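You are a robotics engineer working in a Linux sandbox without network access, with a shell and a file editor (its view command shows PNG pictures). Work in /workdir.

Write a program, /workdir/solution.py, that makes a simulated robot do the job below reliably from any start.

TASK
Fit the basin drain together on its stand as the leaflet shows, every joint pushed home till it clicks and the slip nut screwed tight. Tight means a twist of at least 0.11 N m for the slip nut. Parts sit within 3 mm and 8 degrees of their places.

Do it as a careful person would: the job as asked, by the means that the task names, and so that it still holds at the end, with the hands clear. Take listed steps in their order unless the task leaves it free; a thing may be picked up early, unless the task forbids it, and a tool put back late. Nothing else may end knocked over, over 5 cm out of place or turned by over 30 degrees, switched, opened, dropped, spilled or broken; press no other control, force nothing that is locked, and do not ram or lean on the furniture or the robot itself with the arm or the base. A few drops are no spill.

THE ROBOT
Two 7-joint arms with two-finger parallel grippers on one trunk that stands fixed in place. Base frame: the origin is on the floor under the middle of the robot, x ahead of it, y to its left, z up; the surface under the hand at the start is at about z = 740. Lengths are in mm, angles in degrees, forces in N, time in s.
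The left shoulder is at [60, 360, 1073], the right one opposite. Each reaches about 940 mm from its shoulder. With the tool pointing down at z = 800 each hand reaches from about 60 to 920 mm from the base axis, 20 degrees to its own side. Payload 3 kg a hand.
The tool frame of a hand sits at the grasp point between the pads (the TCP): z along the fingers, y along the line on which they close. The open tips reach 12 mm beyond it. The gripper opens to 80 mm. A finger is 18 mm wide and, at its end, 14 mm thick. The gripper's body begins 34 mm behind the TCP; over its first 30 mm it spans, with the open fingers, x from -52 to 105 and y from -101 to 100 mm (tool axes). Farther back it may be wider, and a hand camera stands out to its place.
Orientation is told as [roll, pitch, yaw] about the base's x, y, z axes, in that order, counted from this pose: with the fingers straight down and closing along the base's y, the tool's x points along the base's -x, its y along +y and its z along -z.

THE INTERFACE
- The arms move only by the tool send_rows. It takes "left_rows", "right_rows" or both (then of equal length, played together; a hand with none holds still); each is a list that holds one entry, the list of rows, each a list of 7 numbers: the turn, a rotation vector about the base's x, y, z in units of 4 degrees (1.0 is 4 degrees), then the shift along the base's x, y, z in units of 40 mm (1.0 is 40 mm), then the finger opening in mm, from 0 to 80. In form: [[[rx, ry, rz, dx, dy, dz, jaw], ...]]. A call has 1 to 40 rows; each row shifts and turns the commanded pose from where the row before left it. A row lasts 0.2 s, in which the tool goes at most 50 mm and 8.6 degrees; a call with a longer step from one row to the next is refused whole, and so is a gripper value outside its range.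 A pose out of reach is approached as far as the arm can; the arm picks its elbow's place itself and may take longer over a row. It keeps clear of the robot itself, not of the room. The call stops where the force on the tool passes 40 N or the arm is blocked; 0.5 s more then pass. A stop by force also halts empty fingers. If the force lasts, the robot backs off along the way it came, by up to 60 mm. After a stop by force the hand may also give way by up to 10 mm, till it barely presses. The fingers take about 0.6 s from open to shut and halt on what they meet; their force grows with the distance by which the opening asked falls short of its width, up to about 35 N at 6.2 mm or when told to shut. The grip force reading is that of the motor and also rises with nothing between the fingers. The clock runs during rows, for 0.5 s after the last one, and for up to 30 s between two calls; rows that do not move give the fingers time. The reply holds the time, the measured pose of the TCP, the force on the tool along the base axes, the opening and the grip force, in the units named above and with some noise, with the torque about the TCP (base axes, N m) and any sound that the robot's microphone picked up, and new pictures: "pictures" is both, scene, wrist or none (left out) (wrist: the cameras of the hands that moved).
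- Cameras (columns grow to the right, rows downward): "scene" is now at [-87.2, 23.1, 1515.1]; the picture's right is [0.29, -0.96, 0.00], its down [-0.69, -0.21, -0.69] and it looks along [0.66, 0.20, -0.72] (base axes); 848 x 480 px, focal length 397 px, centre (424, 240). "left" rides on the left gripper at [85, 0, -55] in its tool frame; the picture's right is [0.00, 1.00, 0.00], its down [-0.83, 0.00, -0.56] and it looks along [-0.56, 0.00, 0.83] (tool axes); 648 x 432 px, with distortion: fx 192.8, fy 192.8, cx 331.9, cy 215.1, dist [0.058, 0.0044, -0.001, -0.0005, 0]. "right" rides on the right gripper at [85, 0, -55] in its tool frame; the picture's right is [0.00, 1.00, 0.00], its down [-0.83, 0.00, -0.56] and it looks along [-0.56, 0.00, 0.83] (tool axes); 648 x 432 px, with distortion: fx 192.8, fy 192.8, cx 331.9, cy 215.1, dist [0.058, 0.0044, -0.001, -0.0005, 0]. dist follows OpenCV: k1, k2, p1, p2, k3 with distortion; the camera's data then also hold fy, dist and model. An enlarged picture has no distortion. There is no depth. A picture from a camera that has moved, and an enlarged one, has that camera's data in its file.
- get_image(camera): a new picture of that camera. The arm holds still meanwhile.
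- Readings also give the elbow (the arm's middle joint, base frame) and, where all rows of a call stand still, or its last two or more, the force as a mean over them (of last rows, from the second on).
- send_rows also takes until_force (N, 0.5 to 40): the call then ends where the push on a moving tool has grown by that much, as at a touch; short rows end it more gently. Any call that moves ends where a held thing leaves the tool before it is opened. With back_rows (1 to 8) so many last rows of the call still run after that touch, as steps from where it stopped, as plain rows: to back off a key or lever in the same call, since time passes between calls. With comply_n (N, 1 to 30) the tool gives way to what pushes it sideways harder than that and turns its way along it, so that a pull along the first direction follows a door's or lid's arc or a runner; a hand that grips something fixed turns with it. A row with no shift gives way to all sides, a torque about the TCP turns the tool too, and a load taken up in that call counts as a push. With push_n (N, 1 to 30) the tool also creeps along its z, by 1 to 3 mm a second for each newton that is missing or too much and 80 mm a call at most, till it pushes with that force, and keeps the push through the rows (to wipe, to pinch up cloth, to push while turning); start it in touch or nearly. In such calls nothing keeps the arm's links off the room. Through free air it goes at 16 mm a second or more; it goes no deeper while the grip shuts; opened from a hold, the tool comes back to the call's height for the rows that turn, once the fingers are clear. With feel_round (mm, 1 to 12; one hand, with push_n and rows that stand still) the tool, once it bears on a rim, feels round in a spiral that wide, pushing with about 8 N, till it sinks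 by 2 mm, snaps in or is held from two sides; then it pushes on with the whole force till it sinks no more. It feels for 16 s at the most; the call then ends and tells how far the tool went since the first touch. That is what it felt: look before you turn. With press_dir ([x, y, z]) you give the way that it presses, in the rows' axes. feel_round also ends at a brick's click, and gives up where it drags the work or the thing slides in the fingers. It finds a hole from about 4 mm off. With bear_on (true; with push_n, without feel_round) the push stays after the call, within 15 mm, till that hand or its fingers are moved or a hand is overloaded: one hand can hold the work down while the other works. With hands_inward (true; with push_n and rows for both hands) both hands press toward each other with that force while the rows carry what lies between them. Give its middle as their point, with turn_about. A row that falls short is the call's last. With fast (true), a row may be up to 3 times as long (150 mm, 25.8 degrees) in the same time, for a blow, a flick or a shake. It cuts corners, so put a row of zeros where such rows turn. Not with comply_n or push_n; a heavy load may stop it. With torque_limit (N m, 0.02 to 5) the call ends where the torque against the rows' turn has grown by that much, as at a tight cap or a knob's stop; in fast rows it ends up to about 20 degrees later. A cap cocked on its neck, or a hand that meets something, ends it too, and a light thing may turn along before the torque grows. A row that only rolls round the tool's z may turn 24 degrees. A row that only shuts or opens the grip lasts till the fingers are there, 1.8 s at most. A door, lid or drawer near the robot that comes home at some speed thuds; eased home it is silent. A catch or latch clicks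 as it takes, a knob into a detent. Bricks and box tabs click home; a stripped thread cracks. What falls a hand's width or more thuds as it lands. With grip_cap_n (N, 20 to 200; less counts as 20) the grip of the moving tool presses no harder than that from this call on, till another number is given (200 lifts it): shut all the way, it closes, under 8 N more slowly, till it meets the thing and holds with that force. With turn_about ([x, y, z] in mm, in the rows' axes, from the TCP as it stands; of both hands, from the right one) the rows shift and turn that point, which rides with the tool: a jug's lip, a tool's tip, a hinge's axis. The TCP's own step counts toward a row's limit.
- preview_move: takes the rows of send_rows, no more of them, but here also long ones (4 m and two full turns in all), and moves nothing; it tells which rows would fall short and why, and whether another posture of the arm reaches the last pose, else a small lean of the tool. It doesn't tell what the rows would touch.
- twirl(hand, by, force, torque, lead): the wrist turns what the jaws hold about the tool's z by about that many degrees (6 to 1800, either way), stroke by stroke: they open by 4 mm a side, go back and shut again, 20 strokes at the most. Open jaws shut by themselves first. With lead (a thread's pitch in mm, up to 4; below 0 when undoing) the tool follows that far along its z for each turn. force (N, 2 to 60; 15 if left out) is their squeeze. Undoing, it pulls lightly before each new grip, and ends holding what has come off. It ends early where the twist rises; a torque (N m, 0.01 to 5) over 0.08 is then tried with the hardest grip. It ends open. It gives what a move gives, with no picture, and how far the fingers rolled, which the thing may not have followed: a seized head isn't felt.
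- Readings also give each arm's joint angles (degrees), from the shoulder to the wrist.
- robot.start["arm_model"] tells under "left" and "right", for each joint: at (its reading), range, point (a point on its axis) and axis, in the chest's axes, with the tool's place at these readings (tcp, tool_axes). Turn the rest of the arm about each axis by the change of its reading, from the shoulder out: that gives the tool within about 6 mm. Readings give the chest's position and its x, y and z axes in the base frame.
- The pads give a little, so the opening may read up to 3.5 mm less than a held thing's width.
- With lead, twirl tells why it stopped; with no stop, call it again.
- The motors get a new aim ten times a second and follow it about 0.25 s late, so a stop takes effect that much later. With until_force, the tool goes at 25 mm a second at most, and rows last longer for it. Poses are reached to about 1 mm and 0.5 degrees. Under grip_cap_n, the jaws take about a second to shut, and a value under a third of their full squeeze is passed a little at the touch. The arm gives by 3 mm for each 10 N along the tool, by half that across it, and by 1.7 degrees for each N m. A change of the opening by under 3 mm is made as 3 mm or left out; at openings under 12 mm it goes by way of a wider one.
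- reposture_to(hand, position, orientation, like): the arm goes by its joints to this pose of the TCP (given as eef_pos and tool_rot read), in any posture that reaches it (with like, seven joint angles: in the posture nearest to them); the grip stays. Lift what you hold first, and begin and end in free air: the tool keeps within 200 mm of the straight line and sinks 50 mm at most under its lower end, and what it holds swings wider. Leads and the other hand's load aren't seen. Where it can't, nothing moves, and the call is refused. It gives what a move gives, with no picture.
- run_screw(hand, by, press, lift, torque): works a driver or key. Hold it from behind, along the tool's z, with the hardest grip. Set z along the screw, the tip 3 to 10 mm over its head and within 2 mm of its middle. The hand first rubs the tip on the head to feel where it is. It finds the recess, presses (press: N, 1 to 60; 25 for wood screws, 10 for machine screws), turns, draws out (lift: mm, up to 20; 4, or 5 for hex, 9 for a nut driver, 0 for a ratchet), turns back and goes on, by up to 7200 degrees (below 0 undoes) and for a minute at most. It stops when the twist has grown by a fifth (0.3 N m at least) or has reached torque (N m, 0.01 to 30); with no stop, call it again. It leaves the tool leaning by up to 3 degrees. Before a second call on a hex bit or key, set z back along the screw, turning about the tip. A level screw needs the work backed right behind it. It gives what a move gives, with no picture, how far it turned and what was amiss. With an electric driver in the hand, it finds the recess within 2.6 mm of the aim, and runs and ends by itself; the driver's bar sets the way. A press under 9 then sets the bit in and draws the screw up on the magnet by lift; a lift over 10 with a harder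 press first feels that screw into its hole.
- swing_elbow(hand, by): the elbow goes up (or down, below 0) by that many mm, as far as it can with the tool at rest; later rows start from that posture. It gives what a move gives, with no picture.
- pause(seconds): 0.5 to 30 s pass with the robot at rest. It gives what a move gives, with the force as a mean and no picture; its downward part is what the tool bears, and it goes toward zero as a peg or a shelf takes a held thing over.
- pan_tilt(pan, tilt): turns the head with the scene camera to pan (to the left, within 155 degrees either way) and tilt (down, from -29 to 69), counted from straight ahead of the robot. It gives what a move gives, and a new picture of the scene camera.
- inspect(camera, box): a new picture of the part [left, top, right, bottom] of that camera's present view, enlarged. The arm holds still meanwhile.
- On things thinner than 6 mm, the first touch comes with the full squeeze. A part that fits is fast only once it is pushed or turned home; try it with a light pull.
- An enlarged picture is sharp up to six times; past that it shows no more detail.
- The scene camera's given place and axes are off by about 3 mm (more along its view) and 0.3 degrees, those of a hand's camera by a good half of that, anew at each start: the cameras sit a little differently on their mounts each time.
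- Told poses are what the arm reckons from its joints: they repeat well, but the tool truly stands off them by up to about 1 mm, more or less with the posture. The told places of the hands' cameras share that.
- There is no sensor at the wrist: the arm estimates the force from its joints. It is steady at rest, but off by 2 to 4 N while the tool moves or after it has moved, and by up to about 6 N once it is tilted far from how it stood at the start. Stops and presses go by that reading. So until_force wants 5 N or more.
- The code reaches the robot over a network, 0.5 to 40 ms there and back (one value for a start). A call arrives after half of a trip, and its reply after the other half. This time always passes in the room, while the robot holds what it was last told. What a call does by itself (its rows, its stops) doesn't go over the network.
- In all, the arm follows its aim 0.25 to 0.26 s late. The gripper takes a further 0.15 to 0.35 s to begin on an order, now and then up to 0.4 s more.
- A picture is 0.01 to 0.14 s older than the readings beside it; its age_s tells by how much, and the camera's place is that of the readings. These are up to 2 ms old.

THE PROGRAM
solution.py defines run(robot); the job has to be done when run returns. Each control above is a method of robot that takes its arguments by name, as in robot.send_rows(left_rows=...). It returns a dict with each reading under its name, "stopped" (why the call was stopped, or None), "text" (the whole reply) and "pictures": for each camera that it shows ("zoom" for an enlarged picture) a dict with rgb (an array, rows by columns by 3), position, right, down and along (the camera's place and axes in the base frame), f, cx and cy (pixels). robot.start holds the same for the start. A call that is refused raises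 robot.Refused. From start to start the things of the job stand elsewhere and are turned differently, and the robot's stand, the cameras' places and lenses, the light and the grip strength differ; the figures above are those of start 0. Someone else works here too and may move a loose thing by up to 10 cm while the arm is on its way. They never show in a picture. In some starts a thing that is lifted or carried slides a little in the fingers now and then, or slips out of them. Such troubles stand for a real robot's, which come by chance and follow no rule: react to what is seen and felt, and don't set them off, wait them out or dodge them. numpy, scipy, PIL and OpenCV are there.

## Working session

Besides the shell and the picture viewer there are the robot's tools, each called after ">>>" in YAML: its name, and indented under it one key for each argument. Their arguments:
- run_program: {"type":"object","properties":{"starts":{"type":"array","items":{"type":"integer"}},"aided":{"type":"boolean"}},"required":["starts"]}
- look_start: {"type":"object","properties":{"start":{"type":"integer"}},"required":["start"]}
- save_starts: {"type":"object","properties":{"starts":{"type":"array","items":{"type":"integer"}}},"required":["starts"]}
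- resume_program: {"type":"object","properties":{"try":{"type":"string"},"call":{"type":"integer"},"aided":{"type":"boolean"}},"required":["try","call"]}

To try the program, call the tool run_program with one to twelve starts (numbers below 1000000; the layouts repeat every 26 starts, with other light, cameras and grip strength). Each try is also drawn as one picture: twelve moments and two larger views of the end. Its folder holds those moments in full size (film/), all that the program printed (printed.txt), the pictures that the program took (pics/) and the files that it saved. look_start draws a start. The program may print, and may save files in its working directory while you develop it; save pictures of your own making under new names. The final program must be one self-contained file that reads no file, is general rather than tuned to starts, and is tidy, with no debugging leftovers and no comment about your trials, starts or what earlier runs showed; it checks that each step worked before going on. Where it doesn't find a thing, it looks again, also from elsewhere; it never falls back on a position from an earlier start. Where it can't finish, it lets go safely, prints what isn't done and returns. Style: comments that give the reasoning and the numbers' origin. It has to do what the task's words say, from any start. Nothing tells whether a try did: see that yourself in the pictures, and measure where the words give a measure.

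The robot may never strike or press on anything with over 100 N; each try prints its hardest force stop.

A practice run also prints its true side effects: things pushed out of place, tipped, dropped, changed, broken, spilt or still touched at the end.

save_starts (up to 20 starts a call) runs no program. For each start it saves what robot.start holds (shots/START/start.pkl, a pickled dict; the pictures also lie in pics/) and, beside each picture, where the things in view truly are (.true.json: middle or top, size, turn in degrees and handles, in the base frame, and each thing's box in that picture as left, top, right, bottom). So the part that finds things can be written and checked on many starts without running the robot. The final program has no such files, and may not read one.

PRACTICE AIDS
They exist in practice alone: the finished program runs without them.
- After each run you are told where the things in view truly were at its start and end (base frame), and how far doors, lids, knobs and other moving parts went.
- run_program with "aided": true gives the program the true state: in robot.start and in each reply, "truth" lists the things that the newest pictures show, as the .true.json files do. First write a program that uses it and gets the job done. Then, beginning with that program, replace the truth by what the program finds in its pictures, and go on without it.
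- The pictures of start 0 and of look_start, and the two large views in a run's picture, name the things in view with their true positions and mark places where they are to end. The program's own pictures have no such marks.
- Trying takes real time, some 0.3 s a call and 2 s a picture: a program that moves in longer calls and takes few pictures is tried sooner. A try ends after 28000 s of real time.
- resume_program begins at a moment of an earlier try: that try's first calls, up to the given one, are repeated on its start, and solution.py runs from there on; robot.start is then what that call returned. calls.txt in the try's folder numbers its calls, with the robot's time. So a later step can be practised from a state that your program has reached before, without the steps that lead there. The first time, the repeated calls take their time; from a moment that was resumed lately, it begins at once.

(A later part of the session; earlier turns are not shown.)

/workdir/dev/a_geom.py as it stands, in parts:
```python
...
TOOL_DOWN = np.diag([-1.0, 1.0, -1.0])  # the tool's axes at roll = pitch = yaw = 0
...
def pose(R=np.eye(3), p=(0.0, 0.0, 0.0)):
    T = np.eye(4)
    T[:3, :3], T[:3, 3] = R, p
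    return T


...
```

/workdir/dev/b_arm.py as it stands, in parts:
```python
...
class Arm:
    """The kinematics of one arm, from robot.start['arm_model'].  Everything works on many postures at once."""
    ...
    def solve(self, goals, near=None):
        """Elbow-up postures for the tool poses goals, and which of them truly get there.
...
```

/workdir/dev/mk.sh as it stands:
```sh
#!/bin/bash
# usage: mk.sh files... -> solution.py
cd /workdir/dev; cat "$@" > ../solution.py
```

View /workdir/runs/004_start2/leaf.png

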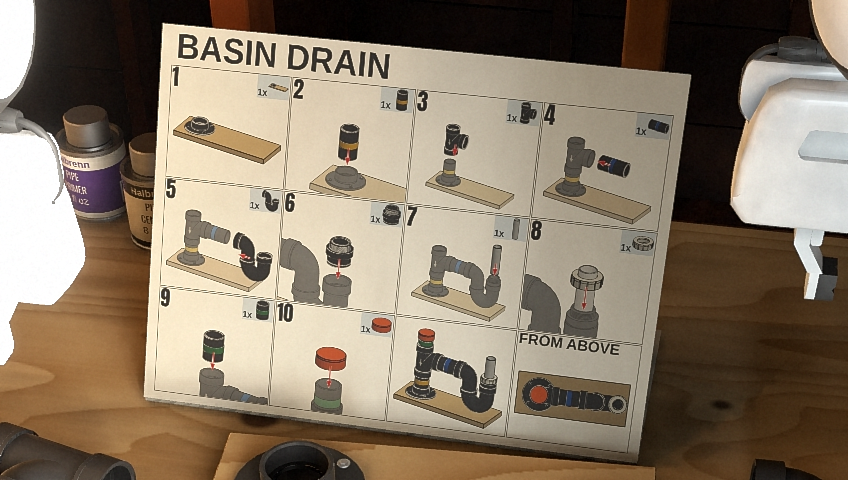

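```bash
cd /workdir; python3 - <<'E'
import pickle, json, numpy as np
for s in range(28):
    st=pickle.load(open(f'shots/{s}/start.pkl','rb'))
    f=lambda v:' '.join('%d'%round(x) for x in v)
    print(s,'L',f(st['left_eef_pos']),'|',f(st['left_tool_rot']),'|',f(st['left_joint angles']),' R',f(st['right_eef_pos']),'|',f(st['right_tool_rot']),' head',f(st['head pan, tilt']), f(st['pictures']['scene']['position']), round(st['pictures']['scene']['f']))
print(st['arm_model']['left']['range']); print(st['pictures']['left'].keys()); print(st.keys())
E
cat runs/009_start20/calls.txt | head -12; cat runs/006_start9/printed.txt | cut -c1-420 | head -30
```

```text
0 L 273 722 998 | 0 0 0 | -60 -16 1 148 0 48 -60  R 646 -39 1062 | 0 0 0  head 17 46 -87 23 1515 397
1 L 417 469 1057 | 0 0 0 | -19 -30 2 151 1 60 -18  R 620 39 996 | 0 0 0  head 14 45 -85 19 1516 397
2 L 476 400 1083 | 0 0 0 | -6 -23 0 141 0 62 -6  R 605 -104 1087 | 0 0 0  head 10 44 -84 15 1518 391
3 L 421 410 1026 | 0 0 0 | -11 -30 3 155 2 55 -9  R 408 -48 1071 | 0 0 0  head 13 47 -86 19 1514 293
4 L 422 404 1013 | 0 0 0 | -10 -28 3 156 2 52 -8  R 408 -42 1064 | 0 0 0  head 9 46 -84 13 1516 307
5 L 567 389 994 | 0 0 0 | -2 -1 -1 132 0 49 -3  R 405 -65 1072 | 0 0 0  head 10 45 -84 14 1517 296
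6 L 468 316 1049 | 0 0 0 | 3 -22 3 146 1 57 5  R 409 -38 1057 | 0 0 0  head 7 46 -84 10 1516 291
7 L 506 440 1056 | 0 0 0 | -11 -15 1 138 0 57 -10  R 596 -7 1048 | 0 0 0  head 9 44 -83 13 1518 295
8 L 430 396 998 | 0 0 0 | -8 -25 3 156 2 49 -7  R 409 -32 1058 | 0 0 0  head 11 45 -84 15 1517 294
9 L 537 390 1063 | 0 0 0 | -2 -11 -1 133 0 59 -3  R 603 -105 1089 | 0 0 0  head 6 45 -83 8 1517 323
10 L 442 371 1043 | 0 0 0 | -5 -27 3 151 2 57 -3  R 645 -16 1090 | 0 0 0  head 14 44 -85 20 1518 312
11 L 284 715 1014 | 0 0 0 | -57 -18 -1 147 0 51 -57  R 614 -111 1041 | 0 0 0  head 5 43 -81 7 1520 344
12 L 528 303 1018 | 0 0 0 | 3 -9 3 138 1 52 6  R 548 -180 982 | 0 0 0  head 15 44 -85 22 1518 307
13 L 395 362 1020 | 0 0 0 | -4 -35 4 160 3 55 -3  R 408 -44 1064 | 0 0 0  head 17 46 -87 24 1515 315
14 L 480 467 1086 | 0 0 0 | -12 -20 -2 138 0 62 -14  R 483 -43 1037 | 0 0 0  head 8 42 -81 12 1521 346
15 L 210 629 1006 | 0 0 0 | -21 -51 -41 164 -35 64 -33  R 405 -64 1070 | 0 0 0  head 7 44 -82 10 1519 316
16 L 450 289 1090 | 0 0 0 | 5 -28 5 144 2 64 8  R 657 -37 1051 | 0 0 0  head 11 44 -84 15 1518 357
17 L 537 372 1068 | 0 0 0 | -2 -12 0 132 0 60 -2  R 641 -146 1042 | 0 0 0  head 14 46 -86 20 1515 288
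18 L 389 435 1001 | 0 0 0 | -15 -33 2 162 1 51 -14  R 689 -29 1030 | 0 0 0  head 16 46 -86 22 1516 322
19 L 447 446 1069 | 0 0 0 | -15 -26 3 146 1 61 -14  R 586 -44 1078 | 0 0 0  head 10 45 -84 15 1516 398
20 L 417 387 1049 | 0 0 0 | -7 -33 2 154 2 59 -6  R 644 -25 1079 | 0 0 0  head 15 44 -85 21 1518 344
21 L 445 321 996 | 0 0 0 | 1 -22 5 154 2 48 4  R 640 -124 1050 | 0 0 0  head 17 47 -88 24 1514 334
22 L 502 415 1021 | 0 0 0 | -10 -14 2 142 1 52 -8  R 482 -51 1014 | 0 0 0  head 12 46 -85 16 1516 378
23 L 421 450 1010 | 0 0 0 | -16 -26 2 155 1 51 -15  R 484 -38 1006 | 0 0 0  head 11 45 -84 15 1517 328
24 L 482 461 1032 | 0 0 0 | -14 -17 0 143 0 54 -14  R 513 -44 992 | 0 0 0  head 9 45 -84 13 1517 377
25 L 471 378 1025 | 0 0 0 | -3 -20 1 147 0 53 -3  R 407 -52 1049 | 0 0 0  head 3 44 -82 5 1518 326
26 L 457 453 991 | 0 0 0 | -14 -18 1 151 0 47 -14  R 600 -19 1000 | 0 0 0  head 15 46 -86 20 1516 384
27 L 416 491 1029 | 0 0 0 | -22 -27 2 153 1 54 -21  R 656 -29 1065 | 0 0 0  head 12 45 -84 16 1517 364
[[-164.0, 164.0], [-99.0, 99.0], [-164.0, 164.0], [6.0, 174.0], [-164.0, 164.0], [-33.0, 179.0], [-209.0, 119.0]]
dict_keys(['position', 'right', 'down', 'along', 'f', 'cx', 'cy', 'fy', 'dist', 'model', 'age_s', 'rgb'])
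dict_keys(['stopped', 'text', 't', 'left_eef_pos', 'left_tool_rot', 'left_ft_force', 'left_moment', 'left_grip_width', 'left_grip_force', 'left_joint angles', 'left_elbow', 'right_eef_pos', 'right_tool_rot', 'right_ft_force', 'right_moment', 'right_grip_width', 'right_grip_force', 'right_joint angles', 'right_elbow', 'chest position', 'chest axes', 'head pan, tilt', 'pictures', 'arm_model'])
1 2.3 s reposture_to
2 6.7 s reposture_to
3 7.9 s send_rows
4 8.6 s send_rows
5 9.3 s send_rows
6 11.1 s send_rows
7 12.2 s send_rows
8 15.7 s reposture_to
9 15.7 s inspect
10 17.2 s send_rows
11 17.9 s send_rows
12 39.2 s send_rows
grip t 4.5 p [599.4, 392.5, 797.4] rot [0.0, 0.0, 0.0] F [0.5, -0.3, 0.5] M [0.33, -0.17, -0.1] w 46.5 40.9 STOP None
    >> []
     medium drain pipe [600.0, 393.0, 778.0] -75.0 0
above t 7.4 p [746.9, 285.9, 875.0] rot [0.0, 0.0, 0.0] F [-0.6, 0.9, 0.4] M [0.1, 0.12, -0.21] w 46.5 41.0 STOP None
    >> []
     medium drain pipe [747.0, 286.0, 855.0] -75.0 0
     drain stand [741.0, 183.0, 763.0] -93.0 0
off 5 t 9.7 p [752.0, 285.7, 844.6] rot [0.0, -0.1, 0.0] F [-0.5, -0.3, 1.9] M [0.17, -0.04, -0.04] w 46.5 41.4 STOP stopped in row 5 (left hand): the force on the tool changed by as much as was asked; the commanded pose now lies on the row's line, as far along as the tool got
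    >> ["stopped in row 5 (left hand): the force on the tool changed by as much as was asked; the commanded pose now lies on the row's line, as far along as the tool got"]
     medium drain pipe [752.0, 286.0, 825.0] -75.0 0
     drain stand [741.0, 183.0, 763.0] -93.0 0
off 3 t 13.0 p [750.3, 286.1, 844.7] rot [0.0, 0.0, 0.0] F [-0.1, 0.1, 0.5] M [0.0, 0.01, -0.06] w 46.5 40.9 STOP stopped in row 7 (left hand): the force on the tool changed by as much as was asked; the commanded pose now lies on the row's line, as far along as the tool got
    >> ["stopped in row 7 (left hand): the force on the tool changed by as much as was asked; the commanded pose now lies on the row's line, as far along as the tool got"]
     medium drain pipe [751.0, 286.0, 825.0] -75.0 0
     drain stand [741.0, 183.0, 763.0] -93.0 0
off 2 t 16.2 p [748.2, 285.5, 844.5] rot [0.0, 0.0, 0.0] F [1.0, 0.4, -0.4] M [0.06, 0.18, -0.11] w 46.5 40.8 STOP stopped in row 6 (left hand): the force on the tool changed by as much as was asked; the commanded pose now lies on the row's line, as far along as the tool got
    >> ["stopped in row 6 (left hand): the force on the tool changed by as much as was asked; the commanded pose now lies on the row's line, as far along as the tool got"]
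     medium drain pipe [749.0, 286.0, 825.0] -75.0 0
     drain stand [741.0, 183.0, 763.0] -93.0 0
step t 18.5 p [746.6, 285.4, 845.7] rot [0.0, 0.0, 0.0] F [0.8, -0.2, 1.1] M [0.08, -0.05, -0.14] w 46.5 41.1 STOP None
    >> []
     medium drain pipe [747.0, 285.0, 826.0] -75.0 0
     drain stand [741.0, 183.0, 763.0] -93.0 0
step t 19.3 p [746.6, 285.5, 843.5] rot [0.0, 0.0, 0.0] F [0.8, -0.3, 1.4] M [0.15, -0.19, -0.13] w 46.5 40.8 STOP None
    >> []
     medium drain pipe [747.0, 285.0, 824.0] -75.0 0
     drain stand [741.0, 183.0, 763.0] -93.0 0
step t 20.0 p [746.6, 285.4, 843.1] rot [0.0, 0.0, 0.0] F [-0.5, -0.1, 3.8] M [0.11, -0.16, -0.09] w 46.5 41.0 STOP None
    >> []
     medium drain pipe [747.0, 285.0, 824.0] -75.0 0
```

```bash
cd /workdir/dev; cat > x6.py <<'E'

import pickle
def run(robot):
    st=dict(robot.start)
    chest=pose(np.array(st['chest axes']).T,st['chest position'])
    A={h:Arm(st['arm_model'][h],chest) for h in('left','right')}
    y=st['left_eef_pos'][1]
    if y>600:
        n=int((y-600)/25)+1
        r=robot.send_rows(left_rows=[[[0,0,0,0,(600-y)/40/n,0,80]]*n],pictures='none'); print(r['stopped'],r['left_eef_pos'])
    for h,p in(('left',(450,480,1170)),('right',(450,-330,1150))):
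        q,ok=A[h].solve(pose(TOOL_DOWN,p)[None])
        r=robot.reposture_to(hand=h,position=list(p),orientation=[0,0,0],like=q[0].tolist())
        if r['stopped'] or np.abs(q[0]-r[h+'_joint angles']).max()>3: print(r['stopped'],q[0].round(),r[h+'_joint angles'])
    r=robot.pan_tilt(pan=0,tilt=42); c=r['pictures']['scene']; out={'scene':c,'start':{k:v for k,v in r.items() if k!='pictures'},'arm_model':st['arm_model']}
    f=c['f']; zs=[]
    for u0 in(-0.82,-0.34):
        box=[c['cx']+u0*f,c['cy']-0.18*f,c['cx']+(u0+0.665)*f,c['cy']+0.196*f]
        zs.append(robot.inspect(camera='scene',box=[int(b) for b in box])['pictures']['zoom'])
    out['zooms']=zs
    pickle.dump(out,open('survey.pkl','wb'))
E
./mk.sh a_geom.py b_arm.py x6.py
```

```text
(no output)
```

>>> run_program:
  starts: [0,1,3,11,13,15,16,18,21,23,24,25]
  aided: true

```text
start 0: the program ran to its end; ended at 7 s after 6 calls; force stops 0; side effects: none; picture: runs/010_start0/film.png
truly, at the start (base frame, mm): drain stand middle [722.0, 189.0, 763.0], turned -89.0 degrees; chrome tailpiece middle [612.0, 569.0, 795.0], turned 152.0 degrees; medium drain pipe middle [693.0, 447.0, 764.0], turned 127.0 degrees; sanitary tee middle [831.0, 504.0, 768.0], turned -105.0 degrees; long drain pipe middle [575.0, -44.0, 764.0], turned 169.0 degrees; drain trap middle [719.0, -98.0, 769.0], turned 179.0 degrees; trap adapter middle [595.0, 286.0, 763.0], turned 104.0 degrees; slip nut middle [600.0, 382.0, 748.0], turned 31.0 degrees; short drain pipe middle [591.0, 70.0, 764.0], turned 52.0 degrees; test cap middle [586.0, 498.0, 750.0], turned -79.0 degrees
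truly, at the end (base frame, mm): drain stand middle [722.0, 189.0, 763.0], turned -89.0 degrees; chrome tailpiece middle [612.0, 569.0, 795.0], turned 152.0 degrees; medium drain pipe middle [693.0, 447.0, 764.0], turned 127.0 degrees; sanitary tee middle [831.0, 504.0, 768.0], turned -105.0 degrees; long drain pipe middle [575.0, -44.0, 764.0], turned 169.0 degrees; drain trap middle [719.0, -98.0, 769.0], turned 179.0 degrees; trap adapter middle [595.0, 286.0, 763.0], turned 104.0 degrees; slip nut middle [600.0, 382.0, 748.0], turned 31.0 degrees; short drain pipe middle [591.0, 70.0, 764.0], turned 52.0 degrees; test cap middle [586.0, 498.0, 750.0], turned -79.0 degrees
None [273.9, 600.0, 996.9]

start 1: the program ran to its end; ended at 5 s after 5 calls; force stops 0; side effects: none; picture: runs/010_start1/film.png
truly, at the start (base frame, mm): drain stand middle [754.0, 287.0, 763.0], turned -84.0 degrees; chrome tailpiece middle [588.0, 522.0, 795.0], turned 72.0 degrees; medium drain pipe middle [693.0, 536.0, 764.0], turned -23.0 degrees; sanitary tee middle [808.0, 552.0, 768.0], turned -36.0 degrees; long drain pipe middle [582.0, 30.0, 764.0], turned -136.0 degrees; drain trap middle [774.0, -24.0, 769.0], turned -175.0 degrees; trap adapter middle [571.0, 360.0, 763.0], turned -67.0 degrees; slip nut middle [654.0, 679.0, 748.0], turned -38.0 degrees; short drain pipe middle [577.0, 166.0, 764.0], turned 102.0 degrees; test cap middle [767.0, 724.0, 750.0], turned 80.0 degrees
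truly, at the end (base frame, mm): drain stand middle [754.0, 287.0, 763.0], turned -84.0 degrees; chrome tailpiece middle [588.0, 522.0, 795.0], turned 72.0 degrees; medium drain pipe middle [693.0, 536.0, 764.0], turned -23.0 degrees; sanitary tee middle [808.0, 552.0, 768.0], turned -36.0 degrees; long drain pipe middle [582.0, 30.0, 764.0], turned -136.0 degrees; drain trap middle [774.0, -24.0, 769.0], turned -175.0 degrees; trap adapter middle [571.0, 360.0, 763.0], turned -67.0 degrees; slip nut middle [654.0, 679.0, 748.0], turned -38.0 degrees; short drain pipe middle [577.0, 166.0, 764.0], turned 102.0 degrees; test cap middle [767.0, 724.0, 750.0], turned 80.0 degrees; lead plug middle [578.0, -429.0, 746.0], turned -90.0 degrees; lead plug middle [617.0, -380.0, 746.0], turned -90.0 degrees

start 3: the program ran to its end; ended at 4 s after 5 calls; force stops 0; side effects: none; picture: runs/010_start3/film.png
truly, at the start (base frame, mm): drain stand middle [725.0, 187.0, 763.0], turned -90.0 degrees; chrome tailpiece middle [873.0, 174.0, 795.0], turned -13.0 degrees; medium drain pipe middle [709.0, 478.0, 764.0], turned 172.0 degrees; sanitary tee middle [597.0, 419.0, 768.0], turned -179.0 degrees; long drain pipe middle [604.0, 213.0, 764.0], turned 122.0 degrees; drain trap middle [677.0, -102.0, 769.0], turned 161.0 degrees; trap adapter middle [616.0, 308.0, 763.0], turned -93.0 degrees; slip nut middle [843.0, 404.0, 748.0], turned -107.0 degrees; short drain pipe middle [608.0, 55.0, 769.0], turned -89.0 degrees; test cap middle [724.0, 575.0, 750.0], turned 33.0 degrees
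truly, at the end (base frame, mm): drain stand middle [725.0, 187.0, 763.0], turned -90.0 degrees; chrome tailpiece middle [873.0, 174.0, 795.0], turned -13.0 degrees; medium drain pipe middle [709.0, 478.0, 764.0], turned 172.0 degrees; sanitary tee middle [597.0, 419.0, 768.0], turned -179.0 degrees; long drain pipe middle [604.0, 213.0, 764.0], turned 122.0 degrees; drain trap middle [677.0, -102.0, 769.0], turned 161.0 degrees; trap adapter middle [616.0, 308.0, 763.0], turned -93.0 degrees; slip nut middle [843.0, 404.0, 748.0], turned -107.0 degrees; short drain pipe middle [608.0, 55.0, 769.0], turned -89.0 degrees; test cap middle [724.0, 575.0, 750.0], turned 33.0 degrees

start 11: the program ran to its end; ended at 7 s after 6 calls; force stops 0; side effects: none; picture: runs/010_start11/film.png
truly, at the start (base frame, mm): drain stand middle [831.0, 182.0, 763.0], turned -112.0 degrees; chrome tailpiece middle [765.0, 441.0, 795.0], turned 156.0 degrees; medium drain pipe middle [632.0, 345.0, 778.0], turned -74.0 degrees; sanitary tee middle [707.0, 574.0, 768.0], turned 109.0 degrees; long drain pipe middle [632.0, 9.0, 764.0], turned 22.0 degrees; drain trap middle [798.0, -139.0, 769.0], turned -149.0 degrees; trap adapter middle [658.0, 253.0, 763.0], turned -81.0 degrees; slip nut middle [897.0, 447.0, 748.0], turned 111.0 degrees; short drain pipe middle [627.0, 125.0, 764.0], turned -123.0 degrees; test cap middle [668.0, 423.0, 750.0], turned 83.0 degrees
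truly, at the end (base frame, mm): drain stand middle [831.0, 182.0, 763.0], turned -112.0 degrees; chrome tailpiece middle [765.0, 441.0, 795.0], turned 156.0 degrees; medium drain pipe middle [632.0, 345.0, 778.0], turned -74.0 degrees; sanitary tee middle [707.0, 574.0, 768.0], turned 109.0 degrees; long drain pipe middle [632.0, 9.0, 764.0], turned 22.0 degrees; drain trap middle [798.0, -139.0, 769.0], turned -149.0 degrees; trap adapter middle [658.0, 253.0, 763.0], turned -81.0 degrees; slip nut middle [897.0, 447.0, 748.0], turned 111.0 degrees; short drain pipe middle [627.0, 125.0, 764.0], turned -123.0 degrees; test cap middle [668.0, 423.0, 750.0], turned 83.0 degrees
None [284.2, 600.1, 1012.9]

start 13: the program ran to its end; ended at 5 s after 5 calls; force stops 0; side effects: none; picture: runs/010_start13/film.png
truly, at the start (base frame, mm): drain stand middle [754.0, 206.0, 763.0], turned -91.0 degrees; chrome tailpiece middle [600.0, 522.0, 795.0], turned 16.0 degrees; medium drain pipe middle [614.0, 335.0, 764.0], turned 141.0 degrees; sanitary tee middle [789.0, 451.0, 795.0], turned 8.0 degrees; long drain pipe middle [621.0, 20.0, 764.0], turned 134.0 degrees; drain trap middle [766.0, -91.0, 769.0], turned -165.0 degrees; trap adapter middle [603.0, 227.0, 763.0], turned -168.0 degrees; slip nut middle [777.0, 624.0, 748.0], turned 72.0 degrees; short drain pipe middle [541.0, 64.0, 764.0], turned 9.0 degrees; test cap middle [602.0, 428.0, 750.0], turned -177.0 degrees
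truly, at the end (base frame, mm): drain stand middle [754.0, 206.0, 763.0], turned -91.0 degrees; chrome tailpiece middle [600.0, 522.0, 795.0], turned 16.0 degrees; medium drain pipe middle [614.0, 335.0, 764.0], turned 141.0 degrees; sanitary tee middle [789.0, 451.0, 795.0], turned 8.0 degrees; long drain pipe middle [621.0, 20.0, 764.0], turned 134.0 degrees; drain trap middle [766.0, -91.0, 769.0], turned -165.0 degrees; trap adapter middle [603.0, 227.0, 763.0], turned -168.0 degrees; slip nut middle [777.0, 624.0, 748.0], turned 72.0 degrees; short drain pipe middle [541.0, 64.0, 764.0], turned 9.0 degrees; test cap middle [602.0, 428.0, 750.0], turned -177.0 degrees

start 15: the program ran to its end; ended at 6 s after 6 calls; force stops 0; side effects: none; picture: runs/010_start15/film.png
truly, at the start (base frame, mm): drain stand middle [777.0, 198.0, 763.0], turned -97.0 degrees; chrome tailpiece middle [763.0, 439.0, 795.0], turned 119.0 degrees; medium drain pipe middle [684.0, 530.0, 764.0], turned -91.0 degrees; sanitary tee middle [808.0, 559.0, 768.0], turned -39.0 degrees; long drain pipe middle [625.0, 24.0, 790.0], turned -76.0 degrees; drain trap middle [783.0, -119.0, 769.0], turned 146.0 degrees; trap adapter middle [604.0, 219.0, 763.0], turned -44.0 degrees; slip nut middle [600.0, 461.0, 748.0], turned 3.0 degrees; short drain pipe middle [588.0, 132.0, 764.0], turned -180.0 degrees; test cap middle [631.0, 343.0, 750.0], turned 161.0 degrees
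truly, at the end (base frame, mm): drain stand middle [777.0, 198.0, 763.0], turned -97.0 degrees; chrome tailpiece middle [763.0, 439.0, 795.0], turned 119.0 degrees; medium drain pipe middle [684.0, 530.0, 764.0], turned -91.0 degrees; sanitary tee middle [808.0, 559.0, 768.0], turned -39.0 degrees; long drain pipe middle [625.0, 24.0, 790.0], turned -76.0 degrees; drain trap middle [783.0, -119.0, 769.0], turned 146.0 degrees; trap adapter middle [604.0, 219.0, 763.0], turned -44.0 degrees; slip nut middle [600.0, 461.0, 748.0], turned 3.0 degrees; short drain pipe middle [588.0, 132.0, 764.0], turned -180.0 degrees; test cap middle [631.0, 343.0, 750.0], turned 161.0 degrees
None [210.0, 599.9, 1005.8]

start 16: the program ran to its end; ended at 5 s after 5 calls; force stops 0; side effects: none; picture: runs/010_start16/film.png
truly, at the start (base frame, mm): drain stand middle [823.0, 186.0, 763.0], turned -82.0 degrees; chrome tailpiece middle [888.0, 616.0, 795.0], turned 35.0 degrees; medium drain pipe middle [672.0, 340.0, 764.0], turned -67.0 degrees; sanitary tee middle [800.0, 477.0, 768.0], turned -122.0 degrees; long drain pipe middle [608.0, 24.0, 764.0], turned 52.0 degrees; drain trap middle [758.0, -139.0, 769.0], turned 177.0 degrees; trap adapter middle [688.0, 244.0, 763.0], turned -99.0 degrees; slip nut middle [761.0, 635.0, 748.0], turned -137.0 degrees; short drain pipe middle [667.0, 150.0, 764.0], turned -138.0 degrees; test cap middle [670.0, 440.0, 750.0], turned 134.0 degrees
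truly, at the end (base frame, mm): drain stand middle [823.0, 186.0, 763.0], turned -82.0 degrees; chrome tailpiece middle [888.0, 616.0, 795.0], turned 35.0 degrees; medium drain pipe middle [672.0, 340.0, 764.0], turned -67.0 degrees; sanitary tee middle [800.0, 477.0, 768.0], turned -122.0 degrees; long drain pipe middle [608.0, 24.0, 764.0], turned 52.0 degrees; drain trap middle [758.0, -139.0, 769.0], turned 177.0 degrees; trap adapter middle [688.0, 244.0, 763.0], turned -99.0 degrees; slip nut middle [761.0, 635.0, 748.0], turned -137.0 degrees; short drain pipe middle [667.0, 150.0, 764.0], turned -138.0 degrees; test cap middle [670.0, 440.0, 750.0], turned 134.0 degrees

start 18: the program ran to its end; ended at 5 s after 5 calls; force stops 0; side effects: none; picture: runs/010_start18/film.png
truly, at the start (base frame, mm): drain stand middle [729.0, 179.0, 763.0], turned -90.0 degrees; chrome tailpiece middle [814.0, 537.0, 795.0], turned -96.0 degrees; medium drain pipe middle [698.0, 525.0, 764.0], turned -33.0 degrees; sanitary tee middle [746.0, 418.0, 795.0], turned 18.0 degrees; long drain pipe middle [614.0, 259.0, 764.0], turned -156.0 degrees; drain trap middle [694.0, -130.0, 769.0], turned 174.0 degrees; trap adapter middle [568.0, 481.0, 763.0], turned 135.0 degrees; slip nut middle [596.0, 364.0, 748.0], turned -86.0 degrees; short drain pipe middle [605.0, 75.0, 764.0], turned 157.0 degrees; test cap middle [596.0, 626.0, 750.0], turned -115.0 degrees; leaflet middle [966.0, 198.0, 873.0], turned -73.0 degrees
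truly, at the end (base frame, mm): drain stand middle [729.0, 179.0, 763.0], turned -90.0 degrees; chrome tailpiece middle [814.0, 537.0, 795.0], turned -96.0 degrees; medium drain pipe middle [698.0, 525.0, 764.0], turned -33.0 degrees; sanitary tee middle [746.0, 418.0, 795.0], turned 18.0 degrees; long drain pipe middle [614.0, 259.0, 764.0], turned -156.0 degrees; drain trap middle [694.0, -130.0, 769.0], turned 174.0 degrees; trap adapter middle [568.0, 481.0, 763.0], turned 135.0 degrees; slip nut middle [596.0, 364.0, 748.0], turned -86.0 degrees; short drain pipe middle [605.0, 75.0, 764.0], turned 157.0 degrees; test cap middle [596.0, 626.0, 750.0], turned -115.0 degrees

start 21: the program ran to its end; ended at 5 s after 5 calls; force stops 0; side effects: none; picture: runs/010_start21/film.png
truly, at the start (base frame, mm): drain stand middle [739.0, 251.0, 763.0], turned -78.0 degrees; chrome tailpiece middle [590.0, 407.0, 795.0], turned 157.0 degrees; medium drain pipe middle [591.0, 223.0, 764.0], turned -169.0 degrees; sanitary tee middle [822.0, 562.0, 768.0], turned -19.0 degrees; long drain pipe middle [570.0, 104.0, 764.0], turned -160.0 degrees; drain trap middle [718.0, -90.0, 769.0], turned 168.0 degrees; trap adapter middle [575.0, 327.0, 763.0], turned 132.0 degrees; slip nut middle [603.0, 598.0, 748.0], turned -1.0 degrees; short drain pipe middle [571.0, -7.0, 764.0], turned 110.0 degrees; test cap middle [691.0, 581.0, 750.0], turned 82.0 degrees; lead plug middle [617.0, -429.0, 746.0], turned -90.0 degrees; lead plug middle [695.0, -429.0, 746.0], turned -90.0 degrees
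truly, at the end (base frame, mm): drain stand middle [739.0, 251.0, 763.0], turned -78.0 degrees; chrome tailpiece middle [590.0, 407.0, 795.0], turned 157.0 degrees; medium drain pipe middle [591.0, 223.0, 764.0], turned -169.0 degrees; sanitary tee middle [822.0, 562.0, 768.0], turned -19.0 degrees; long drain pipe middle [570.0, 104.0, 764.0], turned -160.0 degrees; drain trap middle [718.0, -90.0, 769.0], turned 168.0 degrees; trap adapter middle [575.0, 327.0, 763.0], turned 132.0 degrees; slip nut middle [603.0, 598.0, 748.0], turned -1.0 degrees; short drain pipe middle [571.0, -7.0, 764.0], turned 110.0 degrees; test cap middle [691.0, 581.0, 750.0], turned 82.0 degrees; lead plug middle [617.0, -429.0, 746.0], turned -90.0 degrees; lead plug middle [578.0, -479.0, 746.0], turned -90.0 degrees

start 23: the program ran to its end; ended at 5 s after 5 calls; force stops 0; side effects: none; picture: runs/010_start23/film.png
truly, at the start (base frame, mm): drain stand middle [768.0, 182.0, 763.0], turned -82.0 degrees; chrome tailpiece middle [666.0, 534.0, 795.0], turned -83.0 degrees; medium drain pipe middle [706.0, 636.0, 764.0], turned 107.0 degrees; sanitary tee middle [749.0, 435.0, 795.0], turned -25.0 degrees; long drain pipe middle [589.0, -54.0, 764.0], turned -29.0 degrees; drain trap middle [753.0, -117.0, 769.0], turned 176.0 degrees; trap adapter middle [646.0, 472.0, 763.0], turned -90.0 degrees; slip nut middle [819.0, 539.0, 748.0], turned 41.0 degrees; short drain pipe middle [610.0, 177.0, 764.0], turned -145.0 degrees; test cap middle [615.0, 273.0, 750.0], turned 75.0 degrees
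truly, at the end (base frame, mm): drain stand middle [768.0, 182.0, 763.0], turned -82.0 degrees; chrome tailpiece middle [666.0, 534.0, 795.0], turned -83.0 degrees; medium drain pipe middle [706.0, 636.0, 764.0], turned 107.0 degrees; sanitary tee middle [749.0, 435.0, 795.0], turned -25.0 degrees; long drain pipe middle [589.0, -54.0, 764.0], turned -29.0 degrees; drain trap middle [753.0, -117.0, 769.0], turned 176.0 degrees; trap adapter middle [646.0, 472.0, 763.0], turned -90.0 degrees; slip nut middle [819.0, 539.0, 748.0], turned 41.0 degrees; short drain pipe middle [610.0, 177.0, 764.0], turned -145.0 degrees; test cap middle [615.0, 273.0, 750.0], turned 75.0 degrees

start 24: the program ran to its end; ended at 5 s after 5 calls; force stops 0; side effects: none; picture: runs/010_start24/film.png
truly, at the start (base frame, mm): drain stand middle [772.0, 177.0, 763.0], turned -90.0 degrees; chrome tailpiece middle [573.0, 448.0, 795.0], turned -27.0 degrees; medium drain pipe middle [635.0, 367.0, 764.0], turned 161.0 degrees; sanitary tee middle [856.0, 453.0, 768.0], turned 58.0 degrees; long drain pipe middle [576.0, -17.0, 764.0], turned -111.0 degrees; drain trap middle [743.0, -101.0, 769.0], turned 169.0 degrees; trap adapter middle [651.0, 259.0, 763.0], turned -137.0 degrees; slip nut middle [643.0, 527.0, 748.0], turned 10.0 degrees; short drain pipe middle [585.0, 117.0, 764.0], turned 153.0 degrees; test cap middle [905.0, 579.0, 750.0], turned 95.0 degrees
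truly, at the end (base frame, mm): drain stand middle [772.0, 177.0, 763.0], turned -90.0 degrees; chrome tailpiece middle [573.0, 448.0, 795.0], turned -27.0 degrees; medium drain pipe middle [635.0, 367.0, 764.0], turned 161.0 degrees; sanitary tee middle [856.0, 453.0, 768.0], turned 58.0 degrees; long drain pipe middle [576.0, -17.0, 764.0], turned -111.0 degrees; drain trap middle [743.0, -101.0, 769.0], turned 169.0 degrees; trap adapter middle [651.0, 259.0, 763.0], turned -137.0 degrees; slip nut middle [643.0, 527.0, 748.0], turned 10.0 degrees; short drain pipe middle [585.0, 117.0, 764.0], turned 153.0 degrees; test cap middle [905.0, 579.0, 750.0], turned 95.0 degrees

start 25: the program ran to its end; ended at 4 s after 5 calls; force stops 0; side effects: none; picture: runs/010_start25/film.png
truly, at the start (base frame, mm): drain stand middle [775.0, 188.0, 763.0], turned -90.0 degrees; chrome tailpiece middle [894.0, 567.0, 795.0], turned 139.0 degrees; medium drain pipe middle [643.0, 315.0, 764.0], turned 168.0 degrees; sanitary tee middle [863.0, 452.0, 768.0], turned -113.0 degrees; long drain pipe middle [630.0, 55.0, 764.0], turned -135.0 degrees; drain trap middle [720.0, -109.0, 769.0], turned 164.0 degrees; trap adapter middle [668.0, 200.0, 763.0], turned 90.0 degrees; slip nut middle [668.0, 433.0, 748.0], turned 125.0 degrees; short drain pipe middle [650.0, 135.0, 769.0], turned -90.0 degrees; test cap middle [706.0, 526.0, 750.0], turned -19.0 degrees
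truly, at the end (base frame, mm): drain stand middle [775.0, 188.0, 763.0], turned -90.0 degrees; chrome tailpiece middle [894.0, 567.0, 795.0], turned 139.0 degrees; medium drain pipe middle [643.0, 315.0, 764.0], turned 168.0 degrees; sanitary tee middle [863.0, 452.0, 768.0], turned -113.0 degrees; long drain pipe middle [630.0, 55.0, 764.0], turned -135.0 degrees; drain trap middle [720.0, -109.0, 769.0], turned 164.0 degrees; trap adapter middle [668.0, 200.0, 763.0], turned 90.0 degrees; slip nut middle [668.0, 433.0, 748.0], turned 125.0 degrees; short drain pipe middle [650.0, 135.0, 769.0], turned -90.0 degrees; test cap middle [706.0, 526.0, 750.0], turned -19.0 degrees
```

```bash
cd /workdir; ls runs/010_start0 runs/010_start0/pics; python3 - <<'E'
import pickle,numpy as np,cv2
d=pickle.load(open('runs/010_start0/survey.pkl','rb'))
for z in d['zooms']: print({k:(np.round(v,3).tolist() if k!='rgb' else v.shape) for k,v in z.items() if k!='model'})
print({k:(np.round(v,3).tolist() if k!='rgb' else v.shape) for k,v in d['scene'].items() if k!='model'})
ims=[]
for s in [0,1,3,11,13,15,16,18,21,23,24,25]:
    d=pickle.load(open(f'runs/010_start{s}/survey.pkl','rb'))
    a,b=d['zooms']
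    H=min(a['rgb'].shape[0],b['rgb'].shape[0])
    off=int(round(a['cx']-b['cx']))
    im=np.hstack([a['rgb'][:H,:off+100],b['rgb'][:H,100:]])
    im=cv2.resize(im,(900,296),interpolation=cv2.INTER_AREA); cv2.putText(im,str(s),(5,20),0,.7,(0,255,0),2); ims.append(im)
cv2.imwrite('dev/m.png',np.vstack([np.hstack(ims[i:i+2]) for i in range(0,12,2)])[...,::-1])
E
```

```text
runs/010_start0:
calls.txt
film
film.png
pics
printed.txt
solution.py
survey.pkl

runs/010_start0/pics:
000_left.json
000_left.png
000_right.json
000_right.png
000_scene.json
000_scene.png
005_scene.json
005_scene.png
006_zoom.json
006_zoom.png
007_zoom.json
007_zoom.png
{'position': [-80.4, 0.0, 1521.2], 'right': [0.001, -1.0, 0.0], 'down': [-0.67, -0.0, -0.742], 'along': [0.742, 0.001, -0.67], 'f': 1275.7, 'cx': 1047.2, 'cy': 232.0, 'age_s': 0.134, 'rgb': (480, 848, 3)}
{'position': [-80.4, 0.0, 1521.2], 'right': [0.001, -1.0, 0.0], 'down': [-0.67, -0.0, -0.742], 'along': [0.742, 0.001, -0.67], 'f': 1270.8, 'cx': 435.2, 'cy': 232.0, 'age_s': 0.117, 'rgb': (480, 848, 3)}
{'position': [-80.4, 0.0, 1521.2], 'right': [0.001, -1.0, 0.0], 'down': [-0.67, -0.001, -0.742], 'along': [0.742, 0.001, -0.67], 'f': 397.1, 'cx': 424.0, 'cy': 240.0, 'age_s': 0.118, 'rgb': (480, 848, 3)}
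```

View /workdir/dev/m.png

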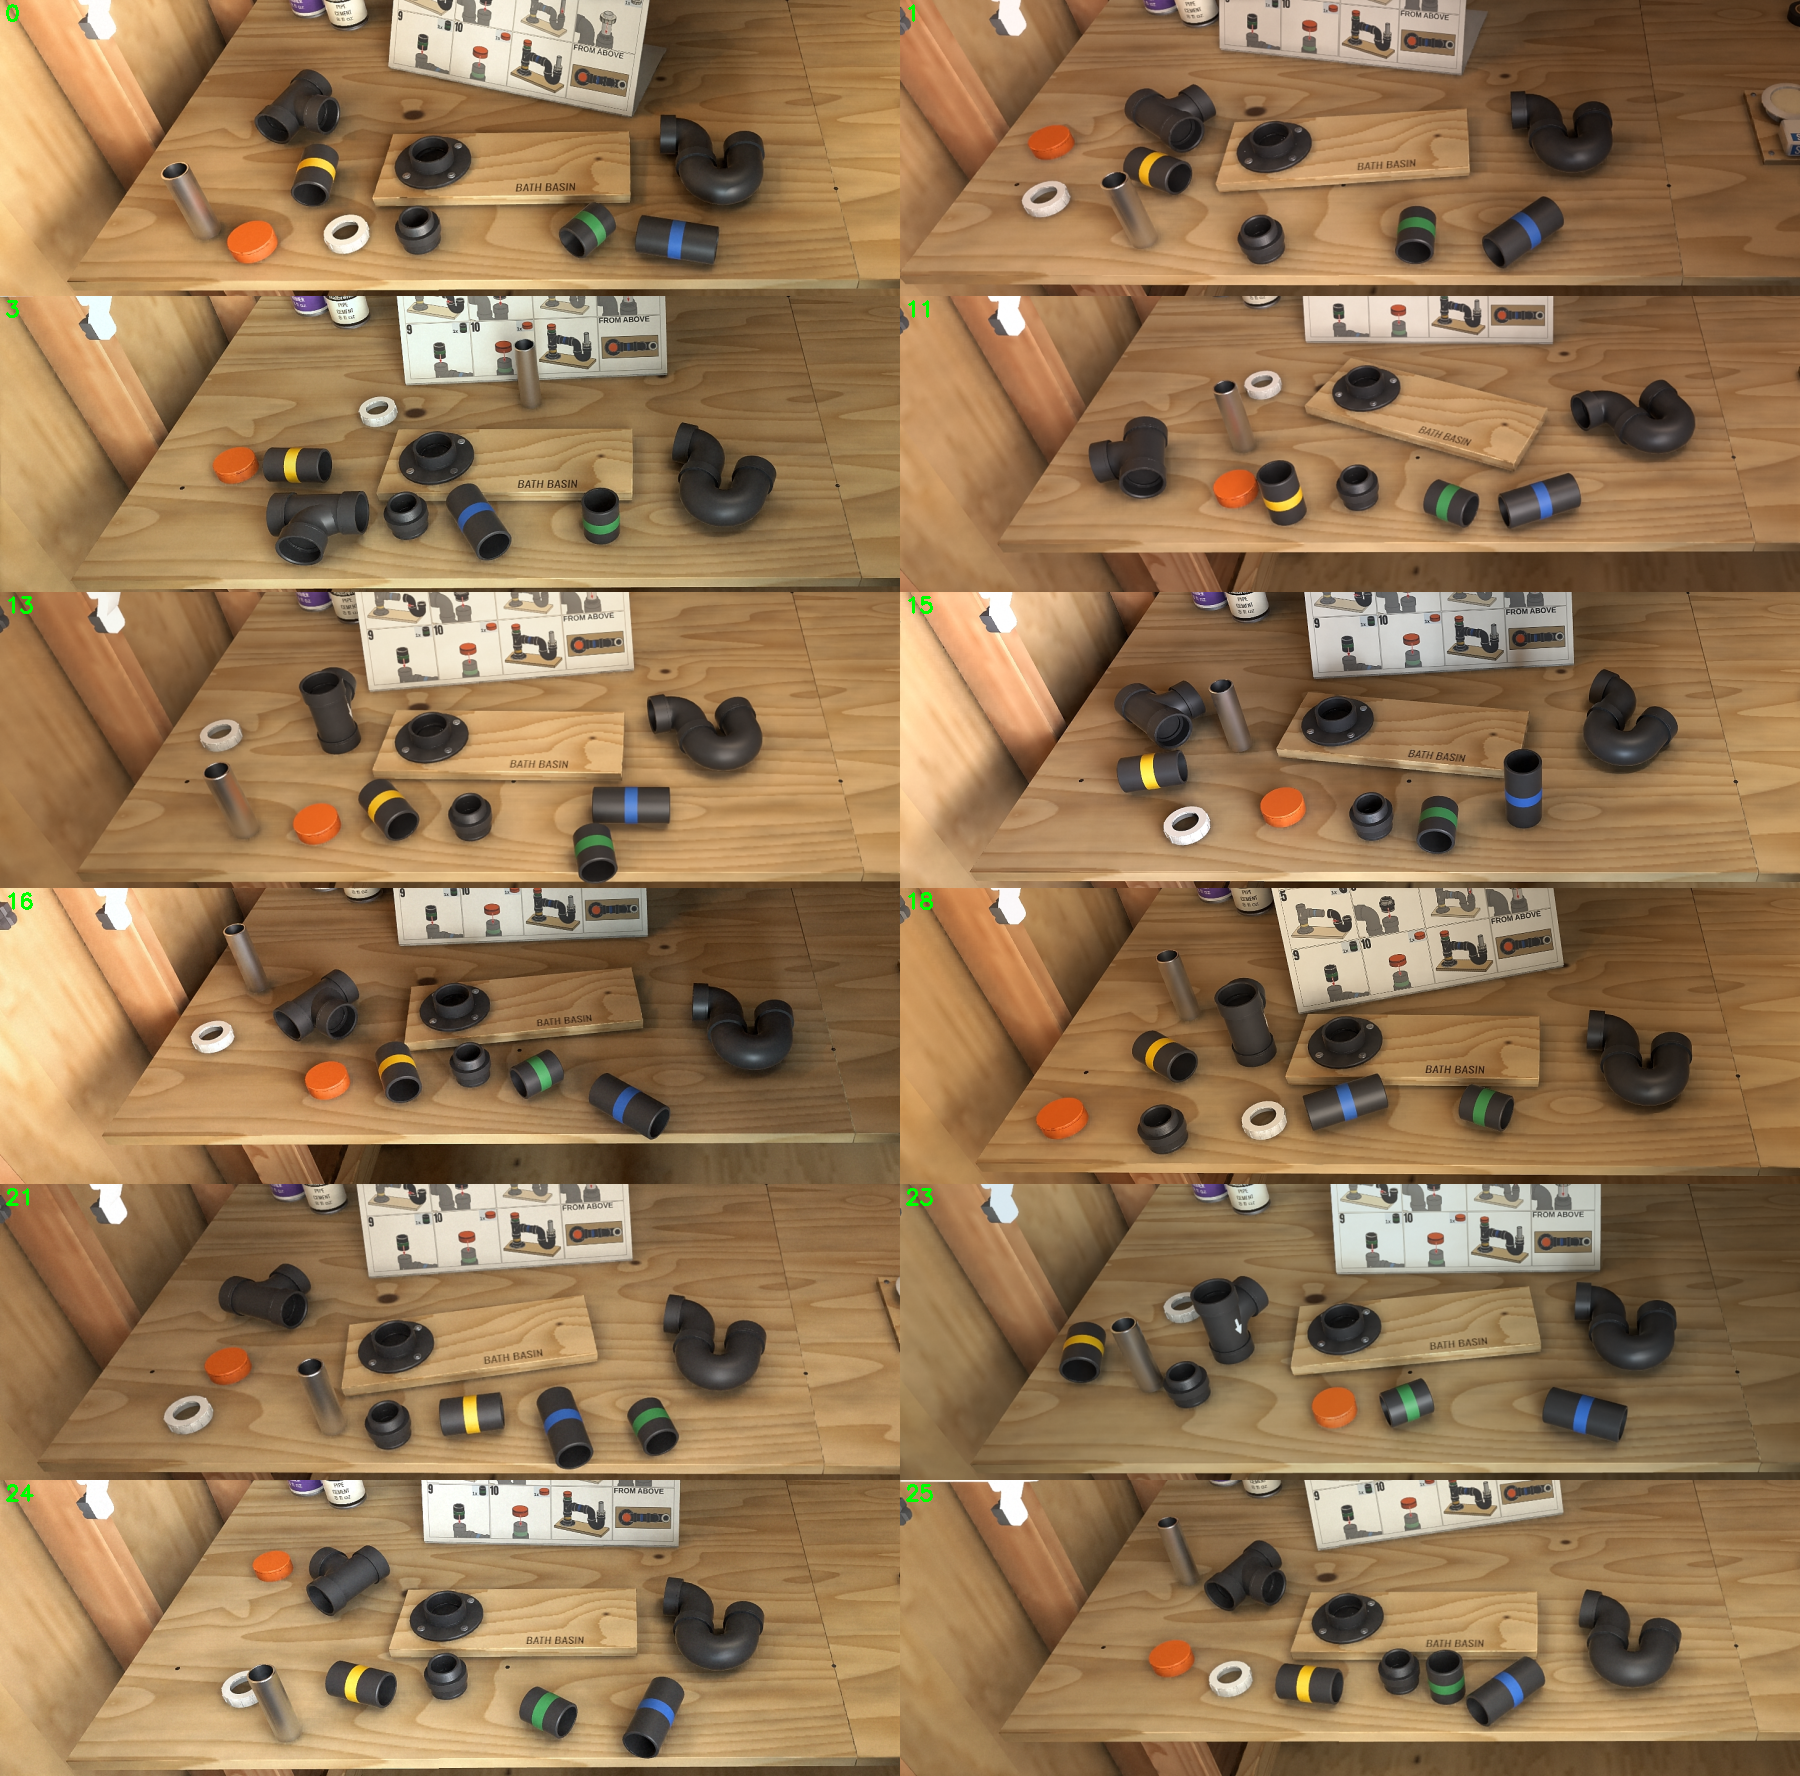

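```bash
cd /workdir
python3 - <<'E'
import pickle,numpy as np,cv2
np.set_printoptions(precision=2,suppress=True,linewidth=200)
ims=[]
for s in [0,1,3,11,13,15,16,18,21,23,24,25]:
    d=pickle.load(open(f'runs/010_start{s}/survey.pkl','rb'))
    th={t['name']:t for t in d['start']['truth']}
    z=d['zooms'][0]; L=np.log(cv2.GaussianBlur(z['rgb'].astype(np.float32),(0,0),1)+10)
    F=np.dstack([L.mean(2),L[...,0]-L[...,1],L[...,1]-L[...,2]])
    w=np.median(F[200:440,250:].reshape(-1,3),0)
    def at(p,z=z):
        R=np.array([z['right'],z['down'],z['along']]); q=R@(np.array(p)-z['position']); return int(z['cy']+z['f']*q[1]/q[2]),int(z['cx']+z['f']*q[0]/q[2])
    out=[]
    for n,dz in(('medium drain pipe',0),('test cap',9),('sanitary tee',0),('chrome tailpiece',15)):
        v,u=at(np.array(th[n]['centre'])+[0,0,dz]); out.append(np.median(F[v-3:v+4,u-3:u+4].reshape(-1,3),0)-w)
    print(s,w,*out, th.get('leaflet',{}).get('centre'),th.get('leaflet',{}).get('yaw'))
    if s in(1,3,16,23):
        D=F-w
        ims.append(np.hstack([np.clip(128+D[...,0]*100,0,255),np.clip(128+D[...,1]*400,0,255),np.clip(128+D[...,2]*250,0,255)]).astype(np.uint8))
cv2.imwrite('dev/m.png',cv2.resize(np.vstack(ims),None,fx=.65,fy=.65,interpolation=cv2.INTER_AREA))
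E
```

```text
0 [4.88 0.25 0.4 ] [-0.52 -0.17 -0.35] [-0.19  0.52  0.57] [-0.53 -0.1  -0.25] [ 0.1   0.01 -0.21] None None
1 [4.89 0.25 0.34] [-0.64 -0.08 -0.25] [-0.44  0.6   0.61] [-0.77 -0.09 -0.25] [-0.44 -0.09 -0.22] None None
3 [4.78 0.18 0.36] [-0.41 -0.11 -0.29] [-0.21  0.57  0.62] [-0.36 -0.19 -0.35] [nan nan nan] None None
11 [4.85 0.25 0.34] [-0.49 -0.16 -0.34] [-0.21  0.56  0.57] [-0.77 -0.03 -0.2 ] [-0.1   0.07 -0.15] None None
13 [4.86 0.24 0.38] [-0.66 -0.12 -0.28] [-0.22  0.54  0.6 ] [-0.58 -0.15 -0.31] [-0.21 -0.04 -0.21] None None
15 [4.79 0.23 0.32] [-0.25 -0.19 -0.36] [-0.16  0.55  0.53] [-0.81 -0.09 -0.25] [ 0.12 -0.11 -0.28] None None
16 [4.88 0.25 0.37] [-0.74 -0.09 -0.24] [-0.25  0.55  0.62] [-0.58 -0.08 -0.24] [ 0.15 -0.15 -0.27] None None
18 [4.69 0.26 0.42] [-0.58 -0.08 -0.23] [-0.23  0.59  0.66] [-0.38 -0.18 -0.34] [-0.15 -0.07 -0.19] None None
21 [4.79 0.21 0.35] [ 0.56 -0.18  0.27] [-0.33  0.58  0.62] [-0.83 -0.09 -0.26] [-0.3  -0.13 -0.26] None None
23 [4.75 0.17 0.33] [-0.77 -0.14 -0.32] [-0.16  0.53  0.61] [-0.54 -0.15 -0.3 ] [-0.25 -0.09 -0.21] None None
24 [5.1  0.17 0.3 ] [-0.62 -0.13 -0.29] [-0.4   0.57  0.59] [-0.52 -0.17 -0.31] [-0.15 -0.05 -0.12] None None
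25 [4.88 0.2  0.36] [-0.21 -0.1   0.26] [-0.34  0.57  0.62] [-0.86 -0.12 -0.28] [-0.11 -0.08 -0.24] None None
numpy/_core/fromnumeric.py:3860: RuntimeWarning: Mean of empty slice.
  return _methods._mean(a, axis=axis, dtype=dtype,
numpy/_core/_methods.py:136: RuntimeWarning: invalid value encountered in divide
  ret = um.true_divide(
```

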